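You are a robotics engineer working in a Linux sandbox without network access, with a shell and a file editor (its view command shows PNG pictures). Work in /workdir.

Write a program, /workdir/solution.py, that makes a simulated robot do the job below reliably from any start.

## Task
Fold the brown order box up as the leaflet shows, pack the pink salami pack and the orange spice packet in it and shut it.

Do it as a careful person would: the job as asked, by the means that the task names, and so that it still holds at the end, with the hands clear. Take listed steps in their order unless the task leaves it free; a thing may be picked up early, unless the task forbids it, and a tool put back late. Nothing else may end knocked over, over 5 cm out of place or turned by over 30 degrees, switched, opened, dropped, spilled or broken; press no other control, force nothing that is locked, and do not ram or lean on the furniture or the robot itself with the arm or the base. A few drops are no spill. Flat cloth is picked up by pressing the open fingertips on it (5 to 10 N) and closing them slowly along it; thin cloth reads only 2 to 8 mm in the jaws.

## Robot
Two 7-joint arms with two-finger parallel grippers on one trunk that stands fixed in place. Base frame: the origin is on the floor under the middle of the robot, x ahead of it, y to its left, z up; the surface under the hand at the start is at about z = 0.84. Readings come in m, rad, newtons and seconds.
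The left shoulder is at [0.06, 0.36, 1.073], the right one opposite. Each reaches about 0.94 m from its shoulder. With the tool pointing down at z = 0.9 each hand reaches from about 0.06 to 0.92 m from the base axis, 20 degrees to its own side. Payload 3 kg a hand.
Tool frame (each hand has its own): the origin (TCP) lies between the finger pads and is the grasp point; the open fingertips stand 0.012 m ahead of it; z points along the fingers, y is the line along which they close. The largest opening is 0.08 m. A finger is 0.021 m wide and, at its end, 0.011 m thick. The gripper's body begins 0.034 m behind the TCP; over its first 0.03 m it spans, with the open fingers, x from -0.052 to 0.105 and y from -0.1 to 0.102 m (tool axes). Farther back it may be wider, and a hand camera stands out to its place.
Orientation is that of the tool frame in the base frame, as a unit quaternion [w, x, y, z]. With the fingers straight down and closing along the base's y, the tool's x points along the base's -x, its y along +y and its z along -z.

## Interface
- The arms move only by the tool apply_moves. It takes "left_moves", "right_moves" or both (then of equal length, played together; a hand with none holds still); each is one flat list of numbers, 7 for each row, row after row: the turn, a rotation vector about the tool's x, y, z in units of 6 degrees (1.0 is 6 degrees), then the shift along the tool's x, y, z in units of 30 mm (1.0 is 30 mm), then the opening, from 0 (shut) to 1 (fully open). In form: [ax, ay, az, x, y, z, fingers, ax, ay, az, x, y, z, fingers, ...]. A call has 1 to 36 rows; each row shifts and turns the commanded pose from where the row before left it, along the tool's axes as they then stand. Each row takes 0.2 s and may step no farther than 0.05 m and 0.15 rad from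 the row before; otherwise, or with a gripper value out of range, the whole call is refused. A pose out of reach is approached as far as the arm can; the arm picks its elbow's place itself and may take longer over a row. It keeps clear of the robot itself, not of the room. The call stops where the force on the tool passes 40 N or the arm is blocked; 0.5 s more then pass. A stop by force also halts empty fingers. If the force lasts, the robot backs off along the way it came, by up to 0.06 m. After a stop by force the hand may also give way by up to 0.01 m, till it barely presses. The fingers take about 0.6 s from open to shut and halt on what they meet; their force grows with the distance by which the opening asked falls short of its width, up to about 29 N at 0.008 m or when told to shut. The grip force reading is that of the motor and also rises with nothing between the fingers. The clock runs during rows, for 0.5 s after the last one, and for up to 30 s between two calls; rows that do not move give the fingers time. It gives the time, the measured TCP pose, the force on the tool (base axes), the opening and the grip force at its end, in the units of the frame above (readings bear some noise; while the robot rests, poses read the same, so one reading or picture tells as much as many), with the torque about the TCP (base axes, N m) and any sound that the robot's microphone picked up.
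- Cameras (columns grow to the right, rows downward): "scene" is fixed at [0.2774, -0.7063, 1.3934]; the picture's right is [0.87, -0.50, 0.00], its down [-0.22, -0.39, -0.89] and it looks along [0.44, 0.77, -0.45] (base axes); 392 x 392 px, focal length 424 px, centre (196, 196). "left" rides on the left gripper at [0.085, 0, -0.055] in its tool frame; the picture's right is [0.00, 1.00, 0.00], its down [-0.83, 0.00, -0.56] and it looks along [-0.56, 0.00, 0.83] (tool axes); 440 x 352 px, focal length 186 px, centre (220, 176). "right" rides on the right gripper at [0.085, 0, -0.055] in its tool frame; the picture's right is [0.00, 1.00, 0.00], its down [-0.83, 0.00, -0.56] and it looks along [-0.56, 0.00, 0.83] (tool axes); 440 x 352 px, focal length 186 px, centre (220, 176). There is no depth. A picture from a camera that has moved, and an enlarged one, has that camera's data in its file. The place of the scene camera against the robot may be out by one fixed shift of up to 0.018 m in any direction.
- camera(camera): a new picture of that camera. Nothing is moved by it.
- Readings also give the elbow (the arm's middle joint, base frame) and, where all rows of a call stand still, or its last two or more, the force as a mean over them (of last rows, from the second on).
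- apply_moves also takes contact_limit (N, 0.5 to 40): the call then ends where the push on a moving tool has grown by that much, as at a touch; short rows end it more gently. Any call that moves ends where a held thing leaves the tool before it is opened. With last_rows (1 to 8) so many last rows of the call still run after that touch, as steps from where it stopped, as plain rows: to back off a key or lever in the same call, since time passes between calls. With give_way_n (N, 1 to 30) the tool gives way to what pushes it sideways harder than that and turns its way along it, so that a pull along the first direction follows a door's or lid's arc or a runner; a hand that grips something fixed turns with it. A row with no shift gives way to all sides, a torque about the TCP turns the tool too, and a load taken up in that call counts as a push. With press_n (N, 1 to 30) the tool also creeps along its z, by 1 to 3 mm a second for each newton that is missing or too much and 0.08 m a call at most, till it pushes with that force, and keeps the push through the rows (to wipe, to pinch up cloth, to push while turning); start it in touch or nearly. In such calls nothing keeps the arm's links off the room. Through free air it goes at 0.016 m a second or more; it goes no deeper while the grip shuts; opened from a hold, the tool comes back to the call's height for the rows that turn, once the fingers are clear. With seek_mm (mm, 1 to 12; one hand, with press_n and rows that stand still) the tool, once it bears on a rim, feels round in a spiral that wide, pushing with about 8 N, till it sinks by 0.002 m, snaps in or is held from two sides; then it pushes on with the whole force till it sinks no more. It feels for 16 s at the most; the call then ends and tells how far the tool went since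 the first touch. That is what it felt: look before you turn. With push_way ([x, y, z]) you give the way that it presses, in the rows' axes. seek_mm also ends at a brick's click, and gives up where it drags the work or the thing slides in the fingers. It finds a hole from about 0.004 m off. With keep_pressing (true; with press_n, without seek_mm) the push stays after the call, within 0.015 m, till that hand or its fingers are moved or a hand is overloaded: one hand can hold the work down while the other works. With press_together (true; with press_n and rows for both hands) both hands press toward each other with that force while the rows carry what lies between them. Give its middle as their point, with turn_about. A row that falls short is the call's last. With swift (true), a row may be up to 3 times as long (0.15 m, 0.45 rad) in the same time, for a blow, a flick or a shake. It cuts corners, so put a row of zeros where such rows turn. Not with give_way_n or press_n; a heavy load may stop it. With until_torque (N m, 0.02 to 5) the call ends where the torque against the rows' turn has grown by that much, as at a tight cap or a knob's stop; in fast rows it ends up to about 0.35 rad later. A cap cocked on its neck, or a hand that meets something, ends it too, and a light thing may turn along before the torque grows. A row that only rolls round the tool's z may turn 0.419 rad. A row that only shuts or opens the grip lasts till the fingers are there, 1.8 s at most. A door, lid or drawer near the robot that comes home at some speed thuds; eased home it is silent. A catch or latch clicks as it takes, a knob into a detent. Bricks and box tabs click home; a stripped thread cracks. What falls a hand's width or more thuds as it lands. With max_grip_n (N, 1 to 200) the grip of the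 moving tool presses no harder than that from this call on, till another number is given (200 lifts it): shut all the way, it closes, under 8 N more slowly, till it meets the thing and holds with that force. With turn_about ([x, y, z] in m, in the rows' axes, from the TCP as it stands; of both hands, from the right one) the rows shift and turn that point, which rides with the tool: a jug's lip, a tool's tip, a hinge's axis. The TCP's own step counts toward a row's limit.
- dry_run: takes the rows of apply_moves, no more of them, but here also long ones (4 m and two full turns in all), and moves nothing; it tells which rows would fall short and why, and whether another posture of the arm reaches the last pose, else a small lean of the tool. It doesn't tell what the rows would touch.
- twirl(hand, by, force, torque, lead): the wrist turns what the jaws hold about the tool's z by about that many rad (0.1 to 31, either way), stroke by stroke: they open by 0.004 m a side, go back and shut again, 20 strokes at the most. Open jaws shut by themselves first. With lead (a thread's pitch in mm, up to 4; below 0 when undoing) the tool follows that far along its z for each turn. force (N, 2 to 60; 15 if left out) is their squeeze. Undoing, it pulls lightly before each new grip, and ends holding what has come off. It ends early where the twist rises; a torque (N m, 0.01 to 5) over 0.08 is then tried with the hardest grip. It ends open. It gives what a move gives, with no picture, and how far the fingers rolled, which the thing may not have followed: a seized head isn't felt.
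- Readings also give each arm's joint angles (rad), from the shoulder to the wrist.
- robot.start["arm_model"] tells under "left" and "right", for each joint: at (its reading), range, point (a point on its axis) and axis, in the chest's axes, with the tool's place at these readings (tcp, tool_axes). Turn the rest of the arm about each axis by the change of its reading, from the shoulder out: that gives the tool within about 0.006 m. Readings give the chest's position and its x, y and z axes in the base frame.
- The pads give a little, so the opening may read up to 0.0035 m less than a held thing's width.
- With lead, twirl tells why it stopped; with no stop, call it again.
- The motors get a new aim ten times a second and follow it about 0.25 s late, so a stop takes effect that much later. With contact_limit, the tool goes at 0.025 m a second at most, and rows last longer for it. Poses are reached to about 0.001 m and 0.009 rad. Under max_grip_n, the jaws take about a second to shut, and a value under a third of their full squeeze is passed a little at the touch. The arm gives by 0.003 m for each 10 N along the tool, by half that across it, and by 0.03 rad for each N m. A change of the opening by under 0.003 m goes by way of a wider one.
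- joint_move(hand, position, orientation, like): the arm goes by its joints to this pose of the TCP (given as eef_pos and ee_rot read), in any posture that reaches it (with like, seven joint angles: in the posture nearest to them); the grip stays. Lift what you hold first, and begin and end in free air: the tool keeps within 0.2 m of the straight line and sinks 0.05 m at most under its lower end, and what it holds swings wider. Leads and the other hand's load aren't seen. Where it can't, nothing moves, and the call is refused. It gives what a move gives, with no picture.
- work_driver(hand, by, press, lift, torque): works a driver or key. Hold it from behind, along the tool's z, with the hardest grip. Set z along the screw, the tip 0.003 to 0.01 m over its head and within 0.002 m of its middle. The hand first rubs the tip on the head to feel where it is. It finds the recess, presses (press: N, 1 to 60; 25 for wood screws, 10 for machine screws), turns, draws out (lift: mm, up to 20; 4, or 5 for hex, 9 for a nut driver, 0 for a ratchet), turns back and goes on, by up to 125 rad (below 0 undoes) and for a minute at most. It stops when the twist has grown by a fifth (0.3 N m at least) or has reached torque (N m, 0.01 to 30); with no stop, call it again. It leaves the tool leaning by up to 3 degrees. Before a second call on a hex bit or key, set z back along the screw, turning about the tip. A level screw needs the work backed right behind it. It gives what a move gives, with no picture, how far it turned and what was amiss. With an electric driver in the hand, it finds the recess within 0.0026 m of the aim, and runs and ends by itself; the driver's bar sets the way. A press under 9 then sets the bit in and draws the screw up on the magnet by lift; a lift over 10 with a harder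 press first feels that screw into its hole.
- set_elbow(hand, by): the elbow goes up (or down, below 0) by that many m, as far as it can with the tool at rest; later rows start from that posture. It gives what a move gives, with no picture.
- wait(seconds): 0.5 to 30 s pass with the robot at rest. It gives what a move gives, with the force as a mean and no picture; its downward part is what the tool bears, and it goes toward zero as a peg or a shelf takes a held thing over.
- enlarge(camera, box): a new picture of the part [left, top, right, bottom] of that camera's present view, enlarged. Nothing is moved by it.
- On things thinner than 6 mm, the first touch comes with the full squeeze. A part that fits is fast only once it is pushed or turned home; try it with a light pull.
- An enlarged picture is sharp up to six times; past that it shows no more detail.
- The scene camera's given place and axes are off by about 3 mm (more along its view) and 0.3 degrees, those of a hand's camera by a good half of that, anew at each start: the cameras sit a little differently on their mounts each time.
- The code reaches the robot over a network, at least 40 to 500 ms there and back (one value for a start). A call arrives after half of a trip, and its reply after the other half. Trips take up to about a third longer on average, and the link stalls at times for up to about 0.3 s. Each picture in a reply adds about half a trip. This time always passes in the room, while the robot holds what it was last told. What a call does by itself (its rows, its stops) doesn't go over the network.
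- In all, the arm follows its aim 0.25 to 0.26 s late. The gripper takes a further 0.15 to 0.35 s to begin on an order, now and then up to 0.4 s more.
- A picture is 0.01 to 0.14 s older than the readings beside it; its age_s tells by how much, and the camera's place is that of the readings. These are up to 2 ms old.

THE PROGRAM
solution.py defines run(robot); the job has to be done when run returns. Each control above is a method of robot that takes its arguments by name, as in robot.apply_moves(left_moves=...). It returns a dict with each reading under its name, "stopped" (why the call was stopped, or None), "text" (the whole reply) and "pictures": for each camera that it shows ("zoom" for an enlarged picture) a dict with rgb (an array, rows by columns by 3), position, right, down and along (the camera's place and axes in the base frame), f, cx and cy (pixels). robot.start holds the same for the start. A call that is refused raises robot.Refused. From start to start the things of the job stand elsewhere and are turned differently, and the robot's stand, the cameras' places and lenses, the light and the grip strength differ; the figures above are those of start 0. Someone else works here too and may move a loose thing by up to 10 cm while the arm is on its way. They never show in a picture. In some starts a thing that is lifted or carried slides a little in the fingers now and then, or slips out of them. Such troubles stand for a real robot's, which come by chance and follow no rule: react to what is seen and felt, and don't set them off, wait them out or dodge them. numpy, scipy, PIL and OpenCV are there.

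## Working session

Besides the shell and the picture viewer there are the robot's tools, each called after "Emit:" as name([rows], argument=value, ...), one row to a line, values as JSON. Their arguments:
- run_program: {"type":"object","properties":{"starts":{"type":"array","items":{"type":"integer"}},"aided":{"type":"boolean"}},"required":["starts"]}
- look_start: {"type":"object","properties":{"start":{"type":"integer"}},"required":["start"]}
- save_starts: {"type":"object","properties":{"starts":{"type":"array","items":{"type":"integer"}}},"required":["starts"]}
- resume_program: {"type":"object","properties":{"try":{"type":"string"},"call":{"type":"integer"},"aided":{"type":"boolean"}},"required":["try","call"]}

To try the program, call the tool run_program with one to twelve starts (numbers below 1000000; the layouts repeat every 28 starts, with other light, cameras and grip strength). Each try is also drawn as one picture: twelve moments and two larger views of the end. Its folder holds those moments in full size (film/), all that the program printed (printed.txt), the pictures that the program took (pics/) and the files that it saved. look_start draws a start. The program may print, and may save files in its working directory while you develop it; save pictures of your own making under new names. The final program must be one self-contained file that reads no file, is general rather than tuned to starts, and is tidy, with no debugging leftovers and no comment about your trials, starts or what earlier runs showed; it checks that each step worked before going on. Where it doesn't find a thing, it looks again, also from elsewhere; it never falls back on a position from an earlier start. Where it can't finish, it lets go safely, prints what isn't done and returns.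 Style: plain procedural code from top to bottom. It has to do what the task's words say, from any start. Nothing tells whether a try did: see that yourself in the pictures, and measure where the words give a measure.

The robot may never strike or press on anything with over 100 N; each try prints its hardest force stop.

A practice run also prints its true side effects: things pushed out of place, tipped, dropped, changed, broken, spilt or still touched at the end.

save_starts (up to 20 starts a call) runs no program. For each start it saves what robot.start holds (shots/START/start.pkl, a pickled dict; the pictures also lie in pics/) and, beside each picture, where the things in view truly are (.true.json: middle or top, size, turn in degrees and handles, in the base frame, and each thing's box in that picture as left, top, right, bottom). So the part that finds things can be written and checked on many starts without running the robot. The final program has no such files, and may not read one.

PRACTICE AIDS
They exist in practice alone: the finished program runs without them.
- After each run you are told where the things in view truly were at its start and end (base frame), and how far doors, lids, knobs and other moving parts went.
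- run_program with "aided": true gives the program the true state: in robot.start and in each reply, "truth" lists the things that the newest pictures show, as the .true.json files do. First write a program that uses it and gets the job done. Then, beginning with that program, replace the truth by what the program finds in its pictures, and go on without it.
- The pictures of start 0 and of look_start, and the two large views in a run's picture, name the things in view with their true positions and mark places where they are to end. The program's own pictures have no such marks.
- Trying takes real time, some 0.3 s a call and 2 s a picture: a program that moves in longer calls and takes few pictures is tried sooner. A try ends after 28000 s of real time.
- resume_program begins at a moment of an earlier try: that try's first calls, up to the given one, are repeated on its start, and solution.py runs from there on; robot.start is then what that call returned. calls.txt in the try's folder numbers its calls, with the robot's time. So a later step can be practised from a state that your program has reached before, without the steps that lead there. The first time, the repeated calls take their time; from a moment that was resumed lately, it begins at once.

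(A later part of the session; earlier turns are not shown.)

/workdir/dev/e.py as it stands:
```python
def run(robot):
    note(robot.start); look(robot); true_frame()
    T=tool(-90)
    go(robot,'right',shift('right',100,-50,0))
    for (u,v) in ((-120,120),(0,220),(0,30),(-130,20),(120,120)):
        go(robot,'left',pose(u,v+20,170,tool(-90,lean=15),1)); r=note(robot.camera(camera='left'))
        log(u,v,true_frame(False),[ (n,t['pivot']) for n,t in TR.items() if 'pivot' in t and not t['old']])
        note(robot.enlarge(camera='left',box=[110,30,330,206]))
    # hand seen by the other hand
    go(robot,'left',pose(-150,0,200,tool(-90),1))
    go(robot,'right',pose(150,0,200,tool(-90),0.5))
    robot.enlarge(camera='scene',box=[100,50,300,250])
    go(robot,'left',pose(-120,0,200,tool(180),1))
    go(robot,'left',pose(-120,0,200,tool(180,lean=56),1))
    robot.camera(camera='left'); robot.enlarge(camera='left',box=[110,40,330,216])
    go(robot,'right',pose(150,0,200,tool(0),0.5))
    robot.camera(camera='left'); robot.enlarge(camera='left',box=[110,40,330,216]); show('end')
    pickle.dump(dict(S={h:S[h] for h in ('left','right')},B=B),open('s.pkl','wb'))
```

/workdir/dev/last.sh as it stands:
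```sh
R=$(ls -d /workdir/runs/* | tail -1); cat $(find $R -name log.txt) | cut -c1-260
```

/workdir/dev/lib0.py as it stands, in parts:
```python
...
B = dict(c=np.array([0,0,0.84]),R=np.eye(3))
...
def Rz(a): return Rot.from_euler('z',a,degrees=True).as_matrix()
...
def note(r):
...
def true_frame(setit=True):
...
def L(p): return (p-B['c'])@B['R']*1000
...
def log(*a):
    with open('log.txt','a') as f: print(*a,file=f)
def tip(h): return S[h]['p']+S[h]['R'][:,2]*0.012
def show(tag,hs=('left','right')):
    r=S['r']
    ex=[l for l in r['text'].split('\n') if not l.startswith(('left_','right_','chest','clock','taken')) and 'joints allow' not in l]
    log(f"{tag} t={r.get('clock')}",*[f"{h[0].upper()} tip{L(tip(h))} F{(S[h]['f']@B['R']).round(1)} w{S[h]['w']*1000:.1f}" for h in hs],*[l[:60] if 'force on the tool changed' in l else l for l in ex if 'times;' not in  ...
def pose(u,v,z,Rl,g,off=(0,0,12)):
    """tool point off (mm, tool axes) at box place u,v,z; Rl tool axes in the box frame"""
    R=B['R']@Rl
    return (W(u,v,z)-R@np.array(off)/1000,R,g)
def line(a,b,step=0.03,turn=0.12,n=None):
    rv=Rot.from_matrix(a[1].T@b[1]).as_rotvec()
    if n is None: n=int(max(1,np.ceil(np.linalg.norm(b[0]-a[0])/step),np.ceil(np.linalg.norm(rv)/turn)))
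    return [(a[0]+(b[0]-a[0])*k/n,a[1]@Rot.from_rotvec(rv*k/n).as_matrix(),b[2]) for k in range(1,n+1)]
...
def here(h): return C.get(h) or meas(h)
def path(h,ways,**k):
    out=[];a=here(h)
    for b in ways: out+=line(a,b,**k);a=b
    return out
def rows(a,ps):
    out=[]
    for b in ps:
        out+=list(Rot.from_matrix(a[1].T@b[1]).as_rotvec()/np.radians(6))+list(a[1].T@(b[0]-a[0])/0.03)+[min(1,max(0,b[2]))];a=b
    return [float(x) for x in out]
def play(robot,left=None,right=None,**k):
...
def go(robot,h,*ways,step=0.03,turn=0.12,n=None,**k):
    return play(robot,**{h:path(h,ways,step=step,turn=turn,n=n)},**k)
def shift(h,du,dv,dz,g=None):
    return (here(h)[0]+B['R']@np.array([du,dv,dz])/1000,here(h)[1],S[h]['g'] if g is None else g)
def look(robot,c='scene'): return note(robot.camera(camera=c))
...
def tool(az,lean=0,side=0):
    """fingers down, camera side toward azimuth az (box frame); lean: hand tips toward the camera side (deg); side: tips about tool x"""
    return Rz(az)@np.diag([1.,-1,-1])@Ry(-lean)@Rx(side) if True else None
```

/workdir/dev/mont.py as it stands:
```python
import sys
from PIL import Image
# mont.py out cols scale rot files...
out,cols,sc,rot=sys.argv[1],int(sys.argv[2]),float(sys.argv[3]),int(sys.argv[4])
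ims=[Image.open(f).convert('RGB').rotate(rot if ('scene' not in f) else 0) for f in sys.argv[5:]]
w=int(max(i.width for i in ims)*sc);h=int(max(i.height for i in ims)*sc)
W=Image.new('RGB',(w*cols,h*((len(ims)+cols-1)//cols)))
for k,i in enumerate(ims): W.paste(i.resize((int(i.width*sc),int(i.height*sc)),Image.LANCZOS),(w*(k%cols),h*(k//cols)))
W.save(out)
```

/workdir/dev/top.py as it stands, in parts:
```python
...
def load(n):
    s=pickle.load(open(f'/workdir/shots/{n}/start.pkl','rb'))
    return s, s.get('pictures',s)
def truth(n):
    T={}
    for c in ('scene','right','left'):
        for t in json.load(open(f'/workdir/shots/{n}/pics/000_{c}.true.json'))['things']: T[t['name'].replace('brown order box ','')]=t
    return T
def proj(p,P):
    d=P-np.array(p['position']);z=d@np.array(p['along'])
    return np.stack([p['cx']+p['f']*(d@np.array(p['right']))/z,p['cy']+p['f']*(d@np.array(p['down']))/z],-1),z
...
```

Emit:
run_program(starts=[14], aided=true)

```text
start 14: the program crashed; ended at 4 s after 4 calls; force stops 0; side effects: none; picture: runs/016_start14/film.png
truly, at the start (base frame, m): brown order box middle [0.607, 0.181, 0.841], turned -86.0 degrees; pink salami pack middle [0.621, -0.201, 0.853], turned -22.0 degrees; brown order box inside top [0.611, 0.181, 0.843], turned -86.0 degrees; orange spice packet middle [0.662, -0.13, 0.852], turned -31.0 degrees; small steel tray middle [0.639, -0.165, 0.846], turned -26.0 degrees; brown order box right inner wall middle [0.619, -0.004, 0.841], turned to -0.0 degrees (shut 90.0, open 0.0); brown order box right wall top middle [0.617, 0.028, 0.841], turned to -0.0 degrees (shut 90.0, open 0.0); brown order box right front ear middle [0.539, 0.071, 0.841], turned to -0.0 degrees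 (shut 90.0, open 0.0); brown order box left front ear middle [0.525, 0.281, 0.841], turned to -0.0 degrees (shut 90.0, open 0.0); brown order box right outer wall middle [0.615, 0.062, 0.841], turned to -0.0 degrees (shut 90.0, open 0.0); brown order box left outer wall middle [0.599, 0.3, 0.841], turned to -0.0 degrees (shut 90.0, open 0.0); brown order box front wall middle [0.531, 0.176, 0.841], turned to 0.0 degrees (shut 90.0, open 0.0); brown order box left wall top middle [0.597, 0.334, 0.841], turned to -0.0 degrees (shut 90.0, open 0.0); brown order box left inner wall middle [0.595, 0.366, 0.841], turned to -0.0 degrees (shut 90.0, open 0.0); brown order box right back ear middle [0.689, 0.081, 0.841], turned to 0.0 degrees (shut 90.0, open 0.0); brown order box left back ear middle [0.676, 0.291, 0.841], turned to 0.0 degrees (shut 90.0, open 0.0)
truly, at the end (base frame, m): brown order box middle [0.607, 0.181, 0.841], turned -86.0 degrees; pink salami pack middle [0.621, -0.201, 0.853], turned -22.0 degrees; brown order box inside top [0.611, 0.181, 0.843], turned -86.0 degrees; orange spice packet middle [0.662, -0.13, 0.852], turned -31.0 degrees; brown order box left lid wing middle [0.752, 0.29, 0.841], turned to 0.0 degrees (shut 90.0, open 0.0); brown order box left back ear middle [0.676, 0.291, 0.841], turned to 0.0 degrees (shut 90.0, open 0.0); brown order box lid middle [0.759, 0.191, 0.841], turned to -0.0 degrees (shut 90.0, open 0.0); brown order box back wall middle [0.684, 0.186, 0.841], turned to -0.0 degrees (shut 90.0, open 0.0); brown order box left outer wall middle [0.599, 0.3, 0.841], turned to -0.0 degrees (shut 90.0, open 0.0); brown order box left wall top middle [0.597, 0.334, 0.841], turned to -0.0 degrees (shut 90.0, open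 0.0); brown order box tuck flap middle [0.831, 0.196, 0.841], turned to -0.0 degrees (shut 90.0, open 0.0); brown order box left inner wall middle [0.595, 0.366, 0.841], turned to -0.0 degrees (shut 90.0, open 0.0); brown order box left front ear middle [0.525, 0.281, 0.841], turned to -0.0 degrees (shut 90.0, open 0.0); brown order box right lid wing middle [0.765, 0.092, 0.841], turned to 0.0 degrees (shut 90.0, open 0.0); brown order box right back ear middle [0.689, 0.081, 0.841], turned to 0.0 degrees (shut 90.0, open 0.0); small steel tray middle [0.639, -0.165, 0.846], turned -26.0 degrees
truly, parts that move: brown order box right inner wall turns from 90 (shut) to 0 (open) degrees: -0 at the start, -0 to -0 on the way, -0 at the end; brown order box right wall top turns from 90 (shut) to 0 (open) degrees: -0 at the start, -0 to -0 on the way, -0 at the end; brown order box right front ear turns from 90 (shut) to 0 (open) degrees: -0 at the start, -0 to -0 on the way, -0 at the end; brown order box left front ear turns from 90 (shut) to 0 (open) degrees: -0 at the start, -0 to -0 on the way, -0 at the end; brown order box right outer wall turns from 90 (shut) to 0 (open) degrees: -0 at the start, -0 to -0 on the way, -0 at the end; brown order box left outer wall turns from 90 (shut) to 0 (open) degrees: -0 at the start, -0 to -0 on the way, -0 at the end; brown order box front wall turns from 90 (shut) to 0 (open) degrees: 0 at the start, 0 to 0 on the way, 0 at the end; brown order box left wall top turns from 90 (shut) to 0 (open) degrees: -0 at the start, -0 to -0 on the way, -0 at the end
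Traceback (most recent call last):
  File "solution.py", line 105, in run
    log(u,v,true_frame(False),[ (n,t['pivot']) for n,t in TR.items() if 'pivot' in t and not t['old']])
                                                                                             ~^^^^^^^
KeyError: 'old'
```

```bash
cd /workdir; sed -i "s/not t\['old'\]/not t.get('old')/" dev/e.py; cat dev/lib0.py dev/e.py > solution.py
```

```text
(no output)
```

Emit:
run_program(starts=[14], aided=true)

```text
start 14: the program ran to its end; ended at 30 s after 27 calls; force stops 0; side effects: none; picture: runs/017_start14/film.png
truly, at the start (base frame, m): brown order box middle [0.607, 0.181, 0.841], turned -86.0 degrees; pink salami pack middle [0.621, -0.201, 0.853], turned -22.0 degrees; brown order box inside top [0.611, 0.181, 0.843], turned -86.0 degrees; orange spice packet middle [0.662, -0.13, 0.852], turned -31.0 degrees; small steel tray middle [0.639, -0.165, 0.846], turned -26.0 degrees; brown order box right inner wall middle [0.619, -0.004, 0.841], turned to -0.0 degrees (shut 90.0, open 0.0); brown order box right wall top middle [0.617, 0.028, 0.841], turned to -0.0 degrees (shut 90.0, open 0.0); brown order box right front ear middle [0.539, 0.071, 0.841], turned to -0.0 degrees (shut 90.0, open 0.0); brown order box left front ear middle [0.525, 0.281, 0.841], turned to -0.0 degrees (shut 90.0, open 0.0); brown order box right outer wall middle [0.615, 0.062, 0.841], turned to -0.0 degrees (shut 90.0, open 0.0); brown order box left outer wall middle [0.599, 0.3, 0.841], turned to -0.0 degrees (shut 90.0, open 0.0); brown order box front wall middle [0.531, 0.176, 0.841], turned to 0.0 degrees (shut 90.0, open 0.0); brown order box left wall top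 middle [0.597, 0.334, 0.841], turned to -0.0 degrees (shut 90.0, open 0.0); brown order box left inner wall middle [0.595, 0.366, 0.841], turned to -0.0 degrees (shut 90.0, open 0.0); brown order box right back ear middle [0.689, 0.081, 0.841], turned to 0.0 degrees (shut 90.0, open 0.0); brown order box left back ear middle [0.676, 0.291, 0.841], turned to 0.0 degrees (shut 90.0, open 0.0)
truly, at the end (base frame, m): brown order box middle [0.607, 0.181, 0.841], turned -86.0 degrees; pink salami pack middle [0.621, -0.201, 0.853], turned -22.0 degrees; brown order box inside top [0.611, 0.181, 0.843], turned -86.0 degrees; orange spice packet middle [0.662, -0.13, 0.852], turned -31.0 degrees; brown order box left outer wall middle [0.599, 0.3, 0.841], turned to -0.0 degrees (shut 90.0, open 0.0); brown order box left wall top middle [0.597, 0.334, 0.841], turned to -0.0 degrees (shut 90.0, open 0.0); brown order box right wall top middle [0.617, 0.028, 0.841], turned to -0.0 degrees (shut 90.0, open 0.0); brown order box right outer wall middle [0.615, 0.062, 0.841], turned to -0.0 degrees (shut 90.0, open 0.0); brown order box left inner wall middle [0.595, 0.366, 0.841], turned to -0.0 degrees (shut 90.0, open 0.0); brown order box right inner wall middle [0.619, -0.004, 0.841], turned to -0.0 degrees (shut 90.0, open 0.0); brown order box left front ear middle [0.525, 0.281, 0.841], turned to -0.0 degrees (shut 90.0, open 0.0); brown order box left back ear middle [0.676, 0.291, 0.841], turned to 0.0 degrees (shut 90.0, open 0.0); brown order box right back ear middle [0.689, 0.081, 0.841], turned to 0.0 degrees (shut 90.0, open 0.0); brown order box right front ear middle [0.539, 0.071, 0.841], turned to -0.0 degrees (shut 90.0, open 0.0); brown order box front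 wall middle [0.531, 0.176, 0.841], turned to 0.0 degrees (shut 90.0, open 0.0); brown order box back wall middle [0.684, 0.186, 0.841], turned to -0.0 degrees (shut 90.0, open 0.0)
truly, parts that move: brown order box right inner wall turns from 90 (shut) to 0 (open) degrees: -0 at the start, -0 to -0 on the way, -0 at the end; brown order box right wall top turns from 90 (shut) to 0 (open) degrees: -0 at the start, -0 to -0 on the way, -0 at the end; brown order box right front ear turns from 90 (shut) to 0 (open) degrees: -0 at the start, -0 to -0 on the way, -0 at the end; brown order box left front ear turns from 90 (shut) to 0 (open) degrees: -0 at the start, -0 to -0 on the way, -0 at the end; brown order box right outer wall turns from 90 (shut) to 0 (open) degrees: -0 at the start, -0 to -0 on the way, -0 at the end; brown order box left outer wall turns from 90 (shut) to 0 (open) degrees: -0 at the start, -0 to -0 on the way, -0 at the end; brown order box front wall turns from 90 (shut) to 0 (open) degrees: 0 at the start, 0 to 0 on the way, 0 at the end; brown order box left wall top turns from 90 (shut) to 0 (open) degrees: -0 at the start, -0 to -0 on the way, -0 at the end
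```

```bash
cd /workdir; cat runs/017_start14/log.txt | cut -c1-700; ls runs/017_start14/pics; cat > dev/rect.py <<'E'
import json,sys,numpy as np,cv2
from top import proj
def loadpic(f):
    p=json.load(open(f+'.json'));p['rgb']=cv2.imread(f+'.png')[...,::-1].copy();return p
E
cat runs/017_start14/pics/005_left.json
```

```text
-120 120 (array([0.6, 0.2, 0.8]), -86.0) [('left front ear', [0.524, 0.261, 0.841]), ('left outer wall', [0.601, 0.269, 0.841]), ('left wall top', [0.597, 0.33, 0.841]), ('left inner wall', [0.597, 0.337, 0.841]), ('right back ear', [0.69, 0.101, 0.841]), ('left back ear', [0.679, 0.271, 0.841]), ('back wall', [0.654, 0.184, 0.841]), ('left lid wing', [0.753, 0.268, 0.841]), ('lid', [0.714, 0.188, 0.841]), ('tuck flap', [0.804, 0.194, 0.841]), ('right lid wing', [0.763, 0.114, 0.841])]
0 220 (array([0.6, 0.2, 0.8]), -86.0) [('right outer wall', [0.613, 0.093, 0.841]), ('left outer wall', [0.601, 0.269, 0.841]), ('left wall top', [0.597, 0.33, 0.841]), ('right back ear', [0.69, 0.101, 0.841]), ('left back ear', [0.679, 0.271, 0.841]), ('back wall', [0.654, 0.184, 0.841]), ('left lid wing', [0.753, 0.268, 0.841]), ('lid', [0.714, 0.188, 0.841]), ('tuck flap', [0.804, 0.194, 0.841]), ('right lid wing', [0.763, 0.114, 0.841])]
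0 30 (array([0.6, 0.2, 0.8]), -86.0) [('right wall top', [0.617, 0.032, 0.841]), ('left front ear', [0.524, 0.261, 0.841]), ('right outer wall', [0.613, 0.093, 0.841]), ('left outer wall', [0.601, 0.269, 0.841]), ('front wall', [0.561, 0.178, 0.841]), ('left wall top', [0.597, 0.33, 0.841]), ('right back ear', [0.69, 0.101, 0.841]), ('left back ear', [0.679, 0.271, 0.841]), ('back wall', [0.654, 0.184, 0.841]), ('left lid wing', [0.753, 0.268, 0.841]), ('lid', [0.714, 0.188, 0.841]), ('right lid wing', [0.763, 0.114, 0.841])]
-130 20 (array([0.6, 0.2, 0.8]), -86.0) [('left front ear', [0.524, 0.261, 0.841]), ('left outer wall', [0.601, 0.269, 0.841]), ('front wall', [0.561, 0.178, 0.841]), ('left wall top', [0.597, 0.33, 0.841]), ('left inner wall', [0.597, 0.337, 0.841]), ('right back ear', [0.69, 0.101, 0.841]), ('left back ear', [0.679, 0.271, 0.841]), ('back wall', [0.654, 0.184, 0.841]), ('left lid wing', [0.753, 0.268, 0.841]), ('lid', [0.714, 0.188, 0.841]), ('tuck flap', [0.804, 0.194, 0.841])]
120 120 (array([0.6, 0.2, 0.8]), -86.0) [('right inner wall', [0.617, 0.025, 0.841]), ('right wall top', [0.617, 0.032, 0.841]), ('right front ear', [0.535, 0.091, 0.841]), ('right outer wall', [0.613, 0.093, 0.841]), ('right back ear', [0.69, 0.101, 0.841]), ('left back ear', [0.679, 0.271, 0.841]), ('back wall', [0.654, 0.184, 0.841]), ('left lid wing', [0.753, 0.268, 0.841]), ('lid', [0.714, 0.188, 0.841]), ('tuck flap', [0.804, 0.194, 0.841]), ('right lid wing', [0.763, 0.114, 0.841])]
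end t=29.9 L tip[-119.7   -0.   200.3] F[ 0.4 -0.7  0.1] w79.9 R tip[149.5   0.3 199.4] F[ 0.2 -0.4 -0.9] w40.2 |  | box [ 0.1 -0.1  1. ] yaw -86.0 tilt 0
000_left.json
000_left.png
000_right.json
000_right.png
000_scene.json
000_scene.png
001_scene.json
001_scene.png
004_left.json
004_left.png
005_zoom.json
005_zoom.png
008_left.json
008_left.png
009_zoom.json
009_zoom.png
011_left.json
011_left.png
012_zoom.json
012_zoom.png
014_left.json
014_left.png
015_zoom.json
015_zoom.png
018_left.json
018_left.png
019_zoom.json
019_zoom.png
023_zoom.json
023_zoom.png
027_left.json
027_left.png
028_zoom.json
028_zoom.png
030_left.json
030_left.png
031_zoom.json
031_zoom.pngcat: runs/017_start14/pics/005_left.json: No such file or directory
```

```bash
cd /workdir/dev; cat ../runs/017_start14/pics/004_left.json; cat > t.py <<'E'
from rect import *
c=np.array([0.6072,0.1811,0.843]);a=np.radians(-86);R=np.array([[np.cos(a),-np.sin(a),0],[np.sin(a),np.cos(a),0],[0,0,1]])
sc=3.5
us=np.arange(-230,20,1/sc);vs=np.arange(262,-118,-1/sc)
P=c+np.stack(np.broadcast_arrays(us[None],vs[:,None],0),-1)@R.T/1000
out=np.zeros(P.shape[:2]+(3,),np.uint8);best=np.full(P.shape[:2],9e9)
import glob
for f in ['004_left','005_zoom','008_left','009_zoom','011_left','012_zoom','014_left','015_zoom']:
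    p=loadpic('../runs/017_start14/pics/'+f);uv,z=proj(p,P);h,w=p['rgb'].shape[:2]
    d=P-np.array(p['position']);ty=(d@np.array(p['down']))/z
    ok=(z>0)&(uv[...,0]>0)&(uv[...,0]<w-1)&(uv[...,1]>0)&(uv[...,1]<h-1)&(ty<0.2)
    s=np.linalg.norm(d,axis=-1)/p['f']
    im=cv2.remap(p['rgb'],uv[...,0].astype('f4')-.5,uv[...,1].astype('f4')-.5,2)
    m=ok&(s<best);out[m]=im[m];best[m]=s[m]
for u in range(-220,20,20):
    x=int((u+230)*sc);out[::3,x]=(0,255,255);cv2.putText(out,str(u),(x+2,12),0,0.4,(255,255,0),1)
for v in range(-100,262,20):
    y=int((262-v)*sc);out[y,::3]=(0,255,255);cv2.putText(out,str(v),(2,y-2),0,0.4,(255,255,0),1)
cv2.imwrite('../tmp/a.png',out[...,::-1])
E
python3 t.py; cd ..; P=runs/017_start14/pics; python3 dev/mont.py tmp/b.png 3 1.2 0 $P/023_zoom.png $P/027_left.png $P/028_zoom.png $P/030_left.png $P/031_zoom.png
```

```text
{"position": [0.6394, 0.3029, 1.0527], "right": [-0.0714, 0.9975, 0.0031], "down": [0.6506, 0.0442, 0.758], "along": [0.756, 0.0561, -0.6522], "f": 185.8, "cx": 220.0, "cy": 176.0, "age_s": 0.113}
```

View /workdir/tmp/a.png

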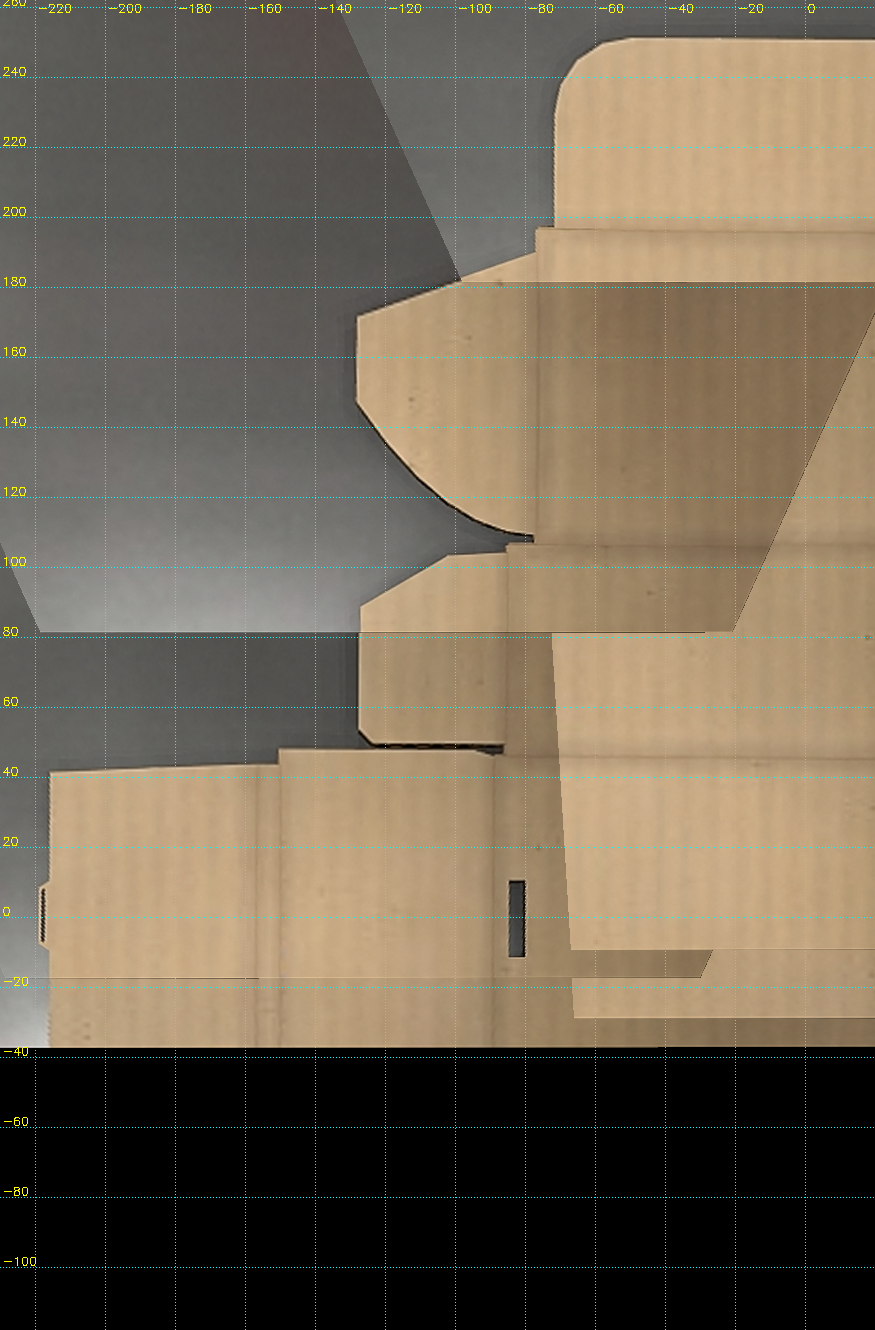

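View /workdir/tmp/b.png

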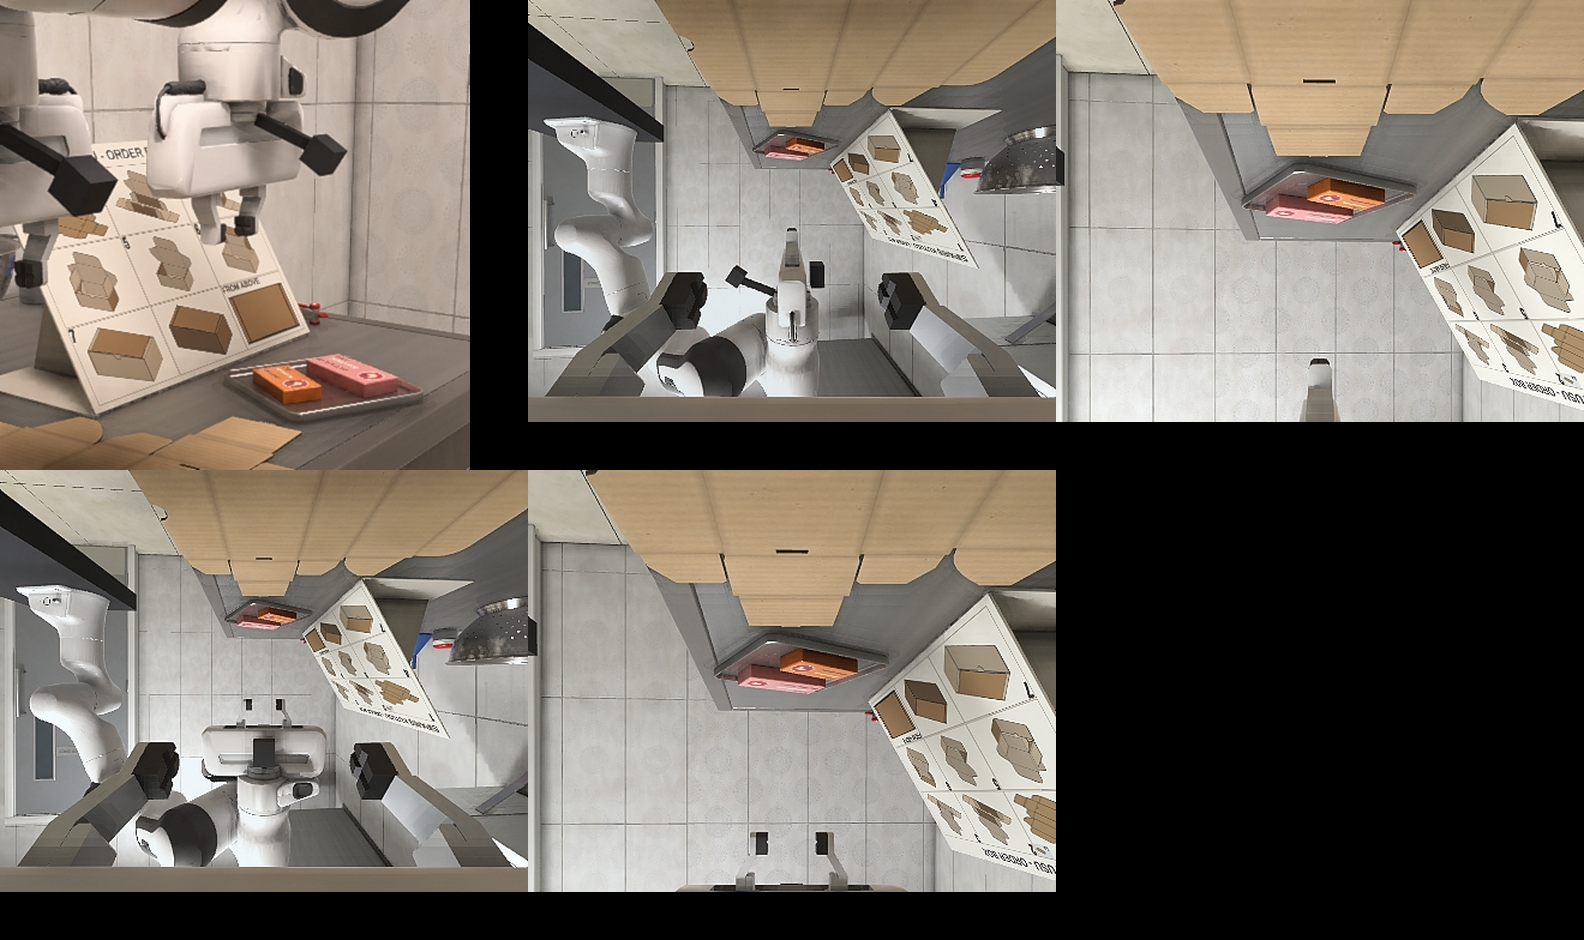

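```bash
cd /workdir/dev; cat > t.py <<'E'
from rect import *
import pickle
S=pickle.load(open('../runs/017_start14/s.pkl','rb'));B=S['B']
W=lambda P:B['c']+P@B['R'].T/1000
ims=[]
for f,uu in (('027_left',150),('030_left',150),('031_zoom',150)):
    sc=2.6
    vs=np.arange(-110,110,1/sc);zs=np.arange(260,-10,-1/sc)
    P=W(np.stack(np.broadcast_arrays(uu,vs[None],zs[:,None]+200),-1))
    p=loadpic('../runs/017_start14/pics/'+f);uv,z=proj(p,P)
    out=cv2.remap(p['rgb'],uv[...,0].astype('f4')-.5,uv[...,1].astype('f4')-.5,2)
    for u in range(-100,110,20):
        x=int((u+110)*sc);out[::3,x]=(0,255,255);cv2.putText(out,str(u),(x+2,12),0,0.4,(255,0,0),1)
    for v in range(0,260,20):
        y=int((260-v)*sc);out[y,::3]=(0,255,255);cv2.putText(out,str(v),(2,y-2),0,0.4,(255,0,0),1)
    ims.append(out);print((np.array(p['position'])-B['c'])@B['R']*1000)
cv2.imwrite('../tmp/a.png',np.hstack(ims)[...,::-1])
E
python3 t.py
```

```text
[-2.22792663e+02 -1.30831137e-01  1.67200000e+02]
[-222.40061298   -0.25849013  167.2       ]
[-222.50036939   -0.25151448  167.2       ]
```

View /workdir/tmp/a.png

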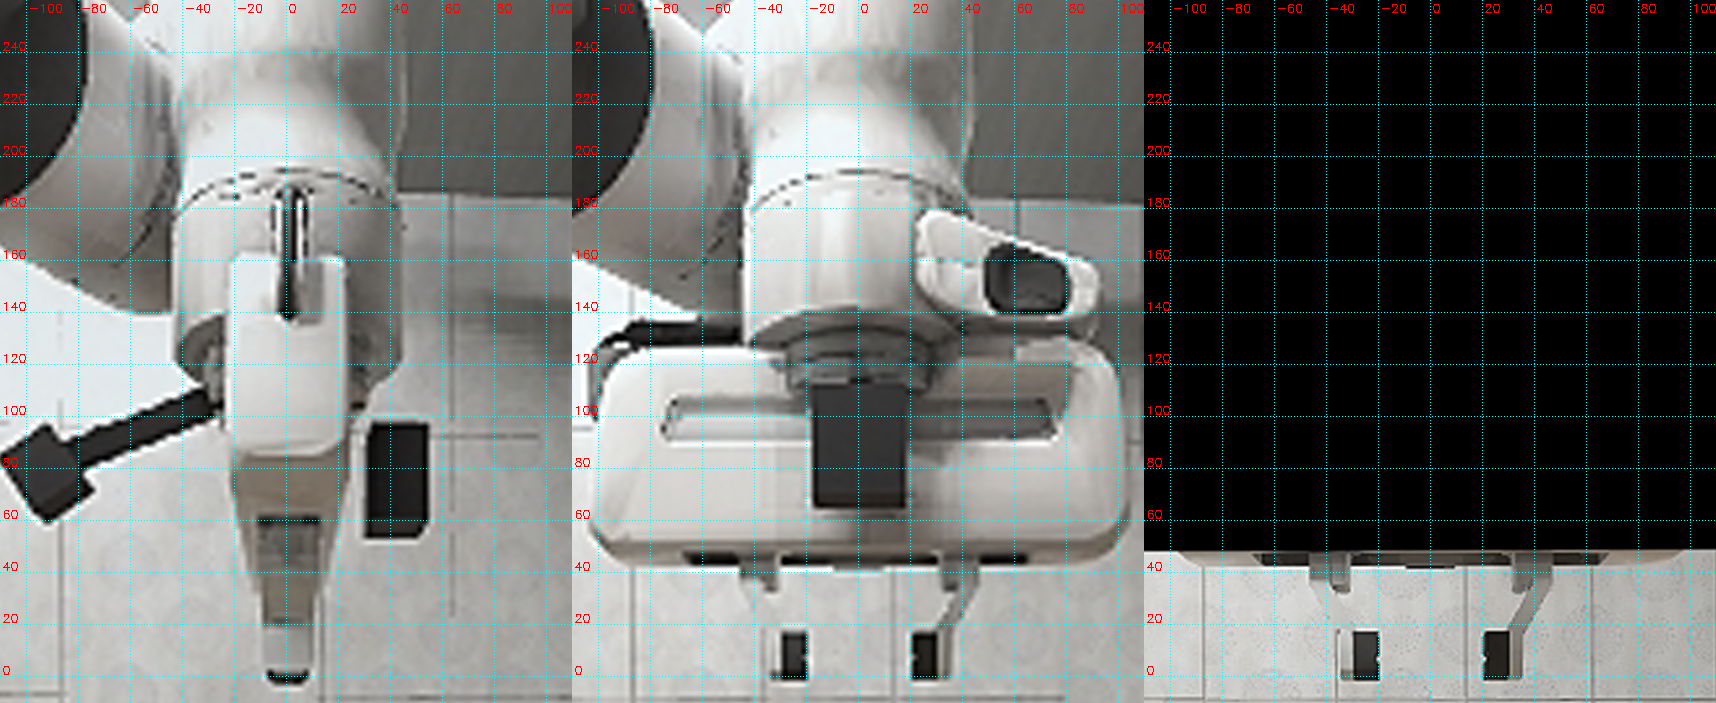

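```bash
cd /workdir
python3 - <<'E'
import sys;sys.path.insert(0,'/workdir/dev')
from top import *
print(set(truth(n)['brown order box']['centre'][2] for n in range(28)))
s,_=load(14);print(s.keys());print(s['arm_model'])
E
cat >> dev/lib0.py <<'E'
def Fb(h): return S[h]['f']@B['R']
def still(robot,t=0.5): return note(robot.wait(seconds=t))
def hold(robot,h,u,v,Rl,g,off,force=22,z=3):
    """press tool point off on the card"""
    go(robot,h,pose(u,v,z+8,Rl,g,off),step=0.02)
    go(robot,h,pose(u,v,z-6,Rl,g,off),contact_limit=2,step=0.004)
    for k in range(4):
        still(robot); f=Fb(h)
        if abs(f[2]-force)<2.5 and np.hypot(f[0],f[1])<2: break
        go(robot,h,shift(h,f[0]*0.25,f[1]*0.25,-(force-f[2])*0.35),step=0.002)
    show('hold '+h,[h])
E
cat > dev/e.py <<'E'
def lift(robot,h,H,d,Lc,Rl,off,angles,delta,z0=0.4,tag=''):
    H=np.array(H,float);d=np.array(d,float)
    P=lambda r,z:pose(*(H+d*r),z,Rl,0,off)
    go(robot,h,P(Lc+8,50)); go(robot,h,P(Lc+8,6),step=0.02); go(robot,h,P(Lc+8,z0),step=0.003)
    show('beside',[h])
    e=z0-L(tip(h))[2]; z0+=e
    go(robot,h,P(Lc+8,z0))
    go(robot,h,P(Lc-6,z0),contact_limit=2,step=0.002)
    Lm=(L(S[h]['p']+S[h]['R']@np.array(off)/1000)[:2]-H)@d; show('edge %.1f'%Lm,[h])
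    go(robot,h,P(Lm-delta,z0),step=0.001); still(robot); show('pushed')
    a0=0
    for a in angles:
        ps=[P(Lm*np.cos(t)-delta,z0+Lm*np.sin(t)) for t in np.radians(np.linspace(a0,a,max(2,int((a-a0)*Lm/57/4))+1)[1:])]
        play(robot,**{h:ps}); still(robot); show('  %d'%a,[h]); a0=a
def run(robot):
    note(robot.start); look(robot); true_frame()
    T=tool(-90)
    HL=tool(150,lean=25)
    go(robot,'left',pose(20,20,80,HL,0,(9,0,12)))
    hold(robot,'left',20,20,HL,0,(9,0,12),28)
    look(robot)
    lift(robot,'right',(45,-46.4),(0,-1),61,T,(-9,0,12),(3,6,12,20,30,45,60),3.5)
    look(robot)
    go(robot,'right',shift('right',0,-40,0),shift('right',0,-40,60)); still(robot); show('rest')
E
cat dev/lib0.py dev/e.py > solution.py
```

```text
{0.841}
dict_keys(['stopped', 'text', 'clock', 'left_eef_pos', 'left_ee_rot', 'left_ft_force', 'left_wrist_torque', 'left_gripper_width', 'left_grasp_force', 'left_joint angles', 'left_elbow', 'right_eef_pos', 'right_ee_rot', 'right_ft_force', 'right_wrist_torque', 'right_gripper_width', 'right_grasp_force', 'right_joint angles', 'right_elbow', 'chest position', 'chest axes', 'pictures', 'arm_model'])
{'left': {'at': [0.05986, -0.42237, 0.09146, 2.27381, 0.03892, 1.28858, 0.13247], 'range': [[-2.86234, 2.86234], [-1.72788, 1.72788], [-2.86234, 2.86234], [0.10472, 3.03687], [-2.86234, 2.86234], [-0.57596, 3.12414], [-3.64774, 2.07694]], 'point': [[0.06, 0.36, 0.0], [0.06, 0.36, 0.0], [-0.0693, 0.3678, 0.2882], [0.0051, 0.3558, 0.3219], [0.393, 0.3008, 0.2942], [0.393, 0.3008, 0.2942], [0.4802, 0.2892, 0.1872]], 'axis': [[0.0, 0.0, -1.0], [0.0599, 0.9982, 0.0], [0.4091, -0.0245, -0.9121], [0.1427, 0.9891, 0.0374], [-0.9521, 0.1269, 0.2783], [0.1321, 0.9912, 0.0001], [-0.0002, 0.0, 1.0]], 'slides': [False, False, False, False,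 False, False, False], 'tcp': [0.4802, 0.2892, 0.0872], 'tool_axes': [[-1.0, 0.0, -0.0002], [0.0, 1.0, 0.0], [0.0002, 0.0, -1.0]]}, 'right': {'at': [0.34784, -0.12113, 0.09861, 2.18219, 0.01361, 1.08018, 0.4393], 'range': [[-2.86234, 2.86234], [-1.72788, 1.72788], [-2.86234, 2.86234], [0.10472, 3.03687], [-2.86234, 2.86234], [-0.57596, 3.12414], [-3.64774, 2.07694]], 'point': [[0.06, -0.36, 0.0], [0.06, -0.36, 0.0], [0.0241, -0.373, 0.3137], [0.098, -0.3376, 0.3236], [0.4392, -0.176, 0.2154], [0.4392, -0.176, 0.2154], [0.5188, -0.1386, 0.1084]], 'axis': [[0.0, 0.0, 1.0], [-0.3408, 0.9401, 0.0], [-0.1136, -0.0412, 0.9927], [-0.431, 0.9023, -0.0119], [0.7982, 0.3751, -0.4713], [-0.4253, 0.9051, 0.0001], [-0.0001, 0.0, -1.0]], 'slides': [False, False, False, False, False, False, False], 'tcp': [0.5188, -0.1386, 0.0084], 'tool_axes': [[-1.0, 0.0, 0.0001], [0.0, 1.0, 0.0], [-0.0001, 0.0, -1.0]]}}
```

Emit:
run_program(starts=[20], aided=true)

```text
start 20: the program crashed; ended at 59 s after 25 calls; force stops 1, the hardest at 40 N; side effects: order is still touched; order right front ear is still touched; picture: runs/018_start20/film.png
truly, at the start (base frame, m): brown order box middle [0.639, 0.192, 0.841], turned -93.0 degrees; pink salami pack middle [0.704, -0.237, 0.853], turned 81.0 degrees; brown order box inside top [0.643, 0.192, 0.843], turned -93.0 degrees; orange spice packet middle [0.625, -0.213, 0.852], turned 72.0 degrees; small steel tray middle [0.665, -0.228, 0.846], turned 77.0 degrees; brown order box front wall middle [0.562, 0.196, 0.841], turned to 0.0 degrees (shut 90.0, open 0.0); order box leaflet middle [0.877, -0.215, 0.973], turned -90.0 degrees; brown order box left front ear middle [0.569, 0.301, 0.841], turned to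 -0.0 degrees (shut 90.0, open 0.0); brown order box right front ear middle [0.558, 0.091, 0.841], turned to -0.0 degrees (shut 90.0, open 0.0); brown order box left outer wall middle [0.645, 0.311, 0.841], turned to -0.0 degrees (shut 90.0, open 0.0); brown order box left wall top middle [0.647, 0.345, 0.841], turned to -0.0 degrees (shut 90.0, open 0.0); brown order box right outer wall middle [0.632, 0.073, 0.841], turned to -0.0 degrees (shut 90.0, open 0.0); brown order box left inner wall middle [0.649, 0.378, 0.841], turned to -0.0 degrees (shut 90.0, open 0.0); brown order box back wall middle [0.716, 0.188, 0.841], turned to -0.0 degrees (shut 90.0, open 0.0); brown order box left back ear middle [0.72, 0.293, 0.841], turned to 0.0 degrees (shut 90.0, open 0.0); brown order box right wall top middle [0.631, 0.039, 0.841], turned to -0.0 degrees (shut 90.0, open 0.0)
truly, at the end (base frame, m): brown order box middle [0.642, 0.194, 0.842], turned -94.0 degrees; pink salami pack middle [0.704, -0.237, 0.853], turned 81.0 degrees; brown order box inside top [0.646, 0.194, 0.843], turned -94.0 degrees; orange spice packet middle [0.625, -0.213, 0.852], turned 72.0 degrees; brown order box right front ear middle [0.56, 0.094, 0.841], turned to -0.1 degrees (shut 90.0, open 0.0); brown order box back wall middle [0.719, 0.19, 0.842], turned to 0.1 degrees (shut 90.0, open 0.0); brown order box right outer wall middle [0.635, 0.076, 0.842], turned to 0.0 degrees (shut 90.0, open 0.0); brown order box front wall middle [0.565, 0.199, 0.842], turned to -0.0 degrees (shut 90.0, open 0.0); brown order box right wall top middle [0.632, 0.042, 0.842], turned to -0.0 degrees (shut 90.0, open 0.0); brown order box right back ear middle [0.711, 0.085, 0.842], turned to 0.0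 degrees (shut 90.0, open 0.0); brown order box right inner wall middle [0.63, 0.009, 0.842], turned to -0.0 degrees (shut 90.0, open 0.0); brown order box lid middle [0.794, 0.185, 0.842], turned to -0.0 degrees (shut 90.0, open 0.0); brown order box left back ear middle [0.724, 0.294, 0.842], turned to 0.0 degrees (shut 90.0, open 0.0); brown order box left outer wall middle [0.649, 0.313, 0.842], turned to 0.0 degrees (shut 90.0, open 0.0); brown order box right lid wing middle [0.787, 0.086, 0.842], turned to 0.0 degrees (shut 90.0, open 0.0); brown order box left front ear middle [0.573, 0.304, 0.842], turned to 0.0 degrees (shut 90.0, open 0.0)
truly, parts that move: brown order box front wall turns from 90 (shut) to 0 (open) degrees: 0 at the start, -0.3 to 0 on the way, -0 at the end; brown order box left front ear turns from 90 (shut) to 0 (open) degrees: -0 at the start, -0 to -0 on the way, 0 at the end; brown order box right front ear turns from 90 (shut) to 0 (open) degrees: -0 at the start, -0.4 to -0 on the way, -0.1 at the end; brown order box left outer wall turns from 90 (shut) to 0 (open) degrees: -0 at the start, -0 to -0 on the way, 0 at the end; brown order box left wall top turns from 90 (shut) to 0 (open) degrees: -0 at the start, -0 to -0 on the way, -0 at the end; brown order box right outer wall turns from 90 (shut) to 0 (open) degrees: -0 at the start, -0 to -0 on the way, 0 at the end; brown order box left inner wall turns from 90 (shut) to 0 (open) degrees: -0 at the start, -0 to -0 on the way, -0 at the end; brown order box back wall turns from 90 (shut) to 0 (open) degrees: -0 at the start, -0 to 0.1 on the way, 0.1 at the end
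Traceback (most recent call last):
  File "solution.py", line 131, in run
    lift(robot,'right',(45,-46.4),(0,-1),61,T,(-9,0,12),(3,6,12,20,30,45,60),3.5)
    ~~~~^^^^^^^^^^^^^^^^^^^^^^^^^^^^^^^^^^^^^^^^^^^^^^^^^^^^^^^^^^^^^^^^^^^^^^^^^
  File "solution.py", line 123, in lift
    play(robot,**{h:ps}); still(robot); show('  %d'%a,[h]); a0=a
    ~~~~^^^^^^^^^^^^^^^^
  File "solution.py", line 74, in play
    r=robot.apply_moves(**{h+'_moves':rows(here(h) if i==0 else p[i-1],p[i:i+36]) for h,p in P.items()},**k)
Refused: row 1 steps farther than a row can; nothing moved
```

```bash
cd /workdir; sh dev/last.sh
```

```text
hold left t=17.3 L tip[27.  15.6  6.8] F[-0.1 -0.7 26.5] w0.1 |  | box [0.2 0.2 1. ] yaw -93.0 tilt 0
beside t=24.3 R tip[198.  -75.  132.3] F[ 0.2 -0.4 -0.4] w0.0 right hand out of reach, approached as far as the arm can: row 2 (row 2: the arm would meet the other arm; short by 0.003 m and 0.0 rad) |  | box [0.2 0.2 1. ] yaw -93.0 tilt 0
edge 36.7 t=46.5 R tip[122.9 -92.1   3.2] F[ 0.1  0.  -0.2] w0.0 stopped in row 20 (right hand): the force on the tool change |  | box [0.2 0.2 1. ] yaw -93.0 tilt 0
pushed t=58.3 L tip[26.7 15.8  7.2] F[-0.1 -0.5  3.1] w0.1 R tip[117.4 -89.8   3. ] F[-0.4 -0.7  3.9] w0.1 stops so far: 1, the hardest at 40 N |  | box [-2.   3.1  2. ] yaw -94.0 tilt 0
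```

```bash
cd /workdir; R=runs/018_start20; cat $R/calls.txt | cut -c1-150 | head -30; ls $R/film $R/pics; python3 dev/mont.py tmp/a.png 3 1.2 0 $R/film/03*.png $R/film/04*.png $R/film/09*.png
```

```text
1 0.2 s camera
2 4.9 s apply_moves
3 6.4 s apply_moves
4 7.9 s apply_moves
5 9.1 s wait
6 10.8 s apply_moves
7 12.0 s wait
8 13.1 s apply_moves
9 14.3 s wait
10 15.2 s apply_moves
11 16.4 s wait
12 17.3 s apply_moves
13 17.5 s camera
14 20.7 s apply_moves
15 21.6 s apply_moves
16 23.1 s apply_moves
17 24.3 s apply_moves
18 25.2 s apply_moves
19 33.0 s apply_moves
20 41.0 s apply_moves
21 46.5 s apply_moves
22 55.8 s apply_moves
23 57.1 s apply_moves
24 58.3 s wait
runs/018_start20/film:
00_0s.png
01_0s.png
02_7s.png
03_12s.png
04_17s.png
05_18s.png
06_23s.png
07_33s.png
08_41s.png
09_47s.png
10_56s.png
11_59s.png

runs/018_start20/pics:
000_left.json
000_left.png
000_right.json
000_right.png
000_scene.json
000_scene.png
001_scene.json
001_scene.png
016_scene.json
016_scene.png
```

View /workdir/tmp/a.png

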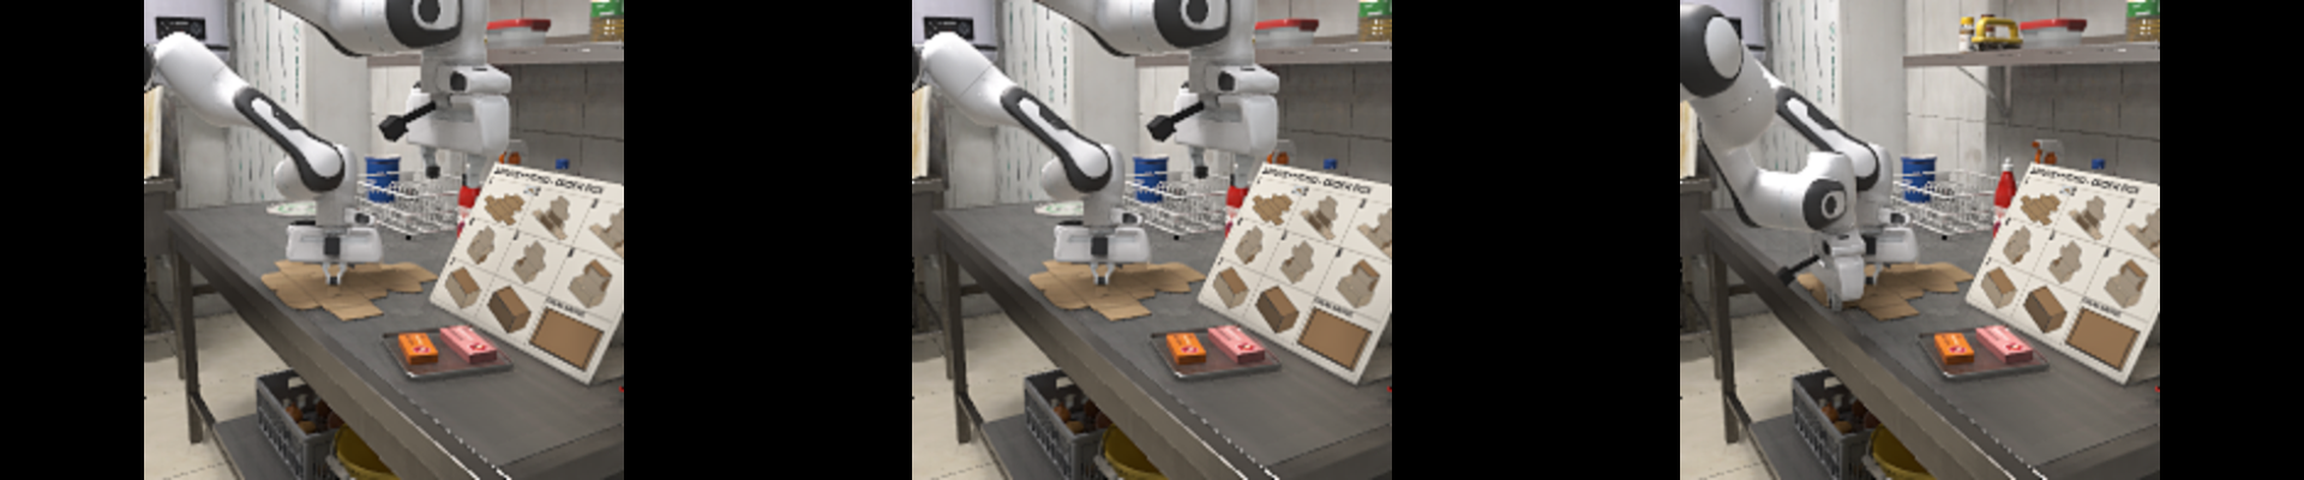

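```bash
cd /workdir; cat > dev/e.py <<'E'
def run(robot):
    note(robot.start); B['c']=np.array([0.61,0.15,0.84+0.12]);B['R']=Rz(-90)
    D=[]
    def rec(tag): D.append((tag,S['r']['text'],{h:dict(S[h]) for h in ('left','right')}))
    park=pose(330,-120,60,tool(-90),0)
    for i,(Lp,Ts) in enumerate([((0,0,tool(-90)),[((0,0),tool(-90)),((0,-60),tool(-90,side=25)),((0,0),tool(0,lean=40)),((0,0),tool(-50,lean=40))]),
             ((0,0,tool(180,lean=35)),[((0,0),tool(-90)),((0,-140),tool(-90)),((-30,0),tool(0,lean=30)),((-30,0),tool(-90,lean=45))]),
             ((0,260,tool(-90)),[((-100,0),tool(-90)),((-100,0),tool(-50,lean=30)),((-100,0),tool(-90,lean=45))]),
             ((0,-30,tool(-90,side=-25)),[((-50,0),tool(-90)),((-50,0),tool(0,lean=30))])]):
        go(robot,'right',park,step=0.045,turn=0.14)
        go(robot,'left',pose(Lp[0],Lp[1],0,Lp[2],0),step=0.045,turn=0.14); rec('L')
        for (u,v),T in Ts:
            go(robot,'right',pose(300,v-40,0,T,0),step=0.045,turn=0.14); rec('far')
            a=here('right');ps=line(a,pose(u,v,0,T,0),step=0.01)
            t=robot.dry_run(right_moves=rows(a,ps))['text']
            import re
            m=re.search(r'rows? (\d+)',t); log(i,u,v,t[:250])
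            n=int(m.group(1))-1 if m else len(ps)
            if n>0: go(robot,'right',ps[n-1],step=0.03)
            rec('near'); show('near')
    pickle.dump((D,robot.start['arm_model'],robot.start['chest position']),open('d.pkl','wb'))
E
cat dev/lib0.py dev/e.py > solution.py
```

```text
(no output)
```

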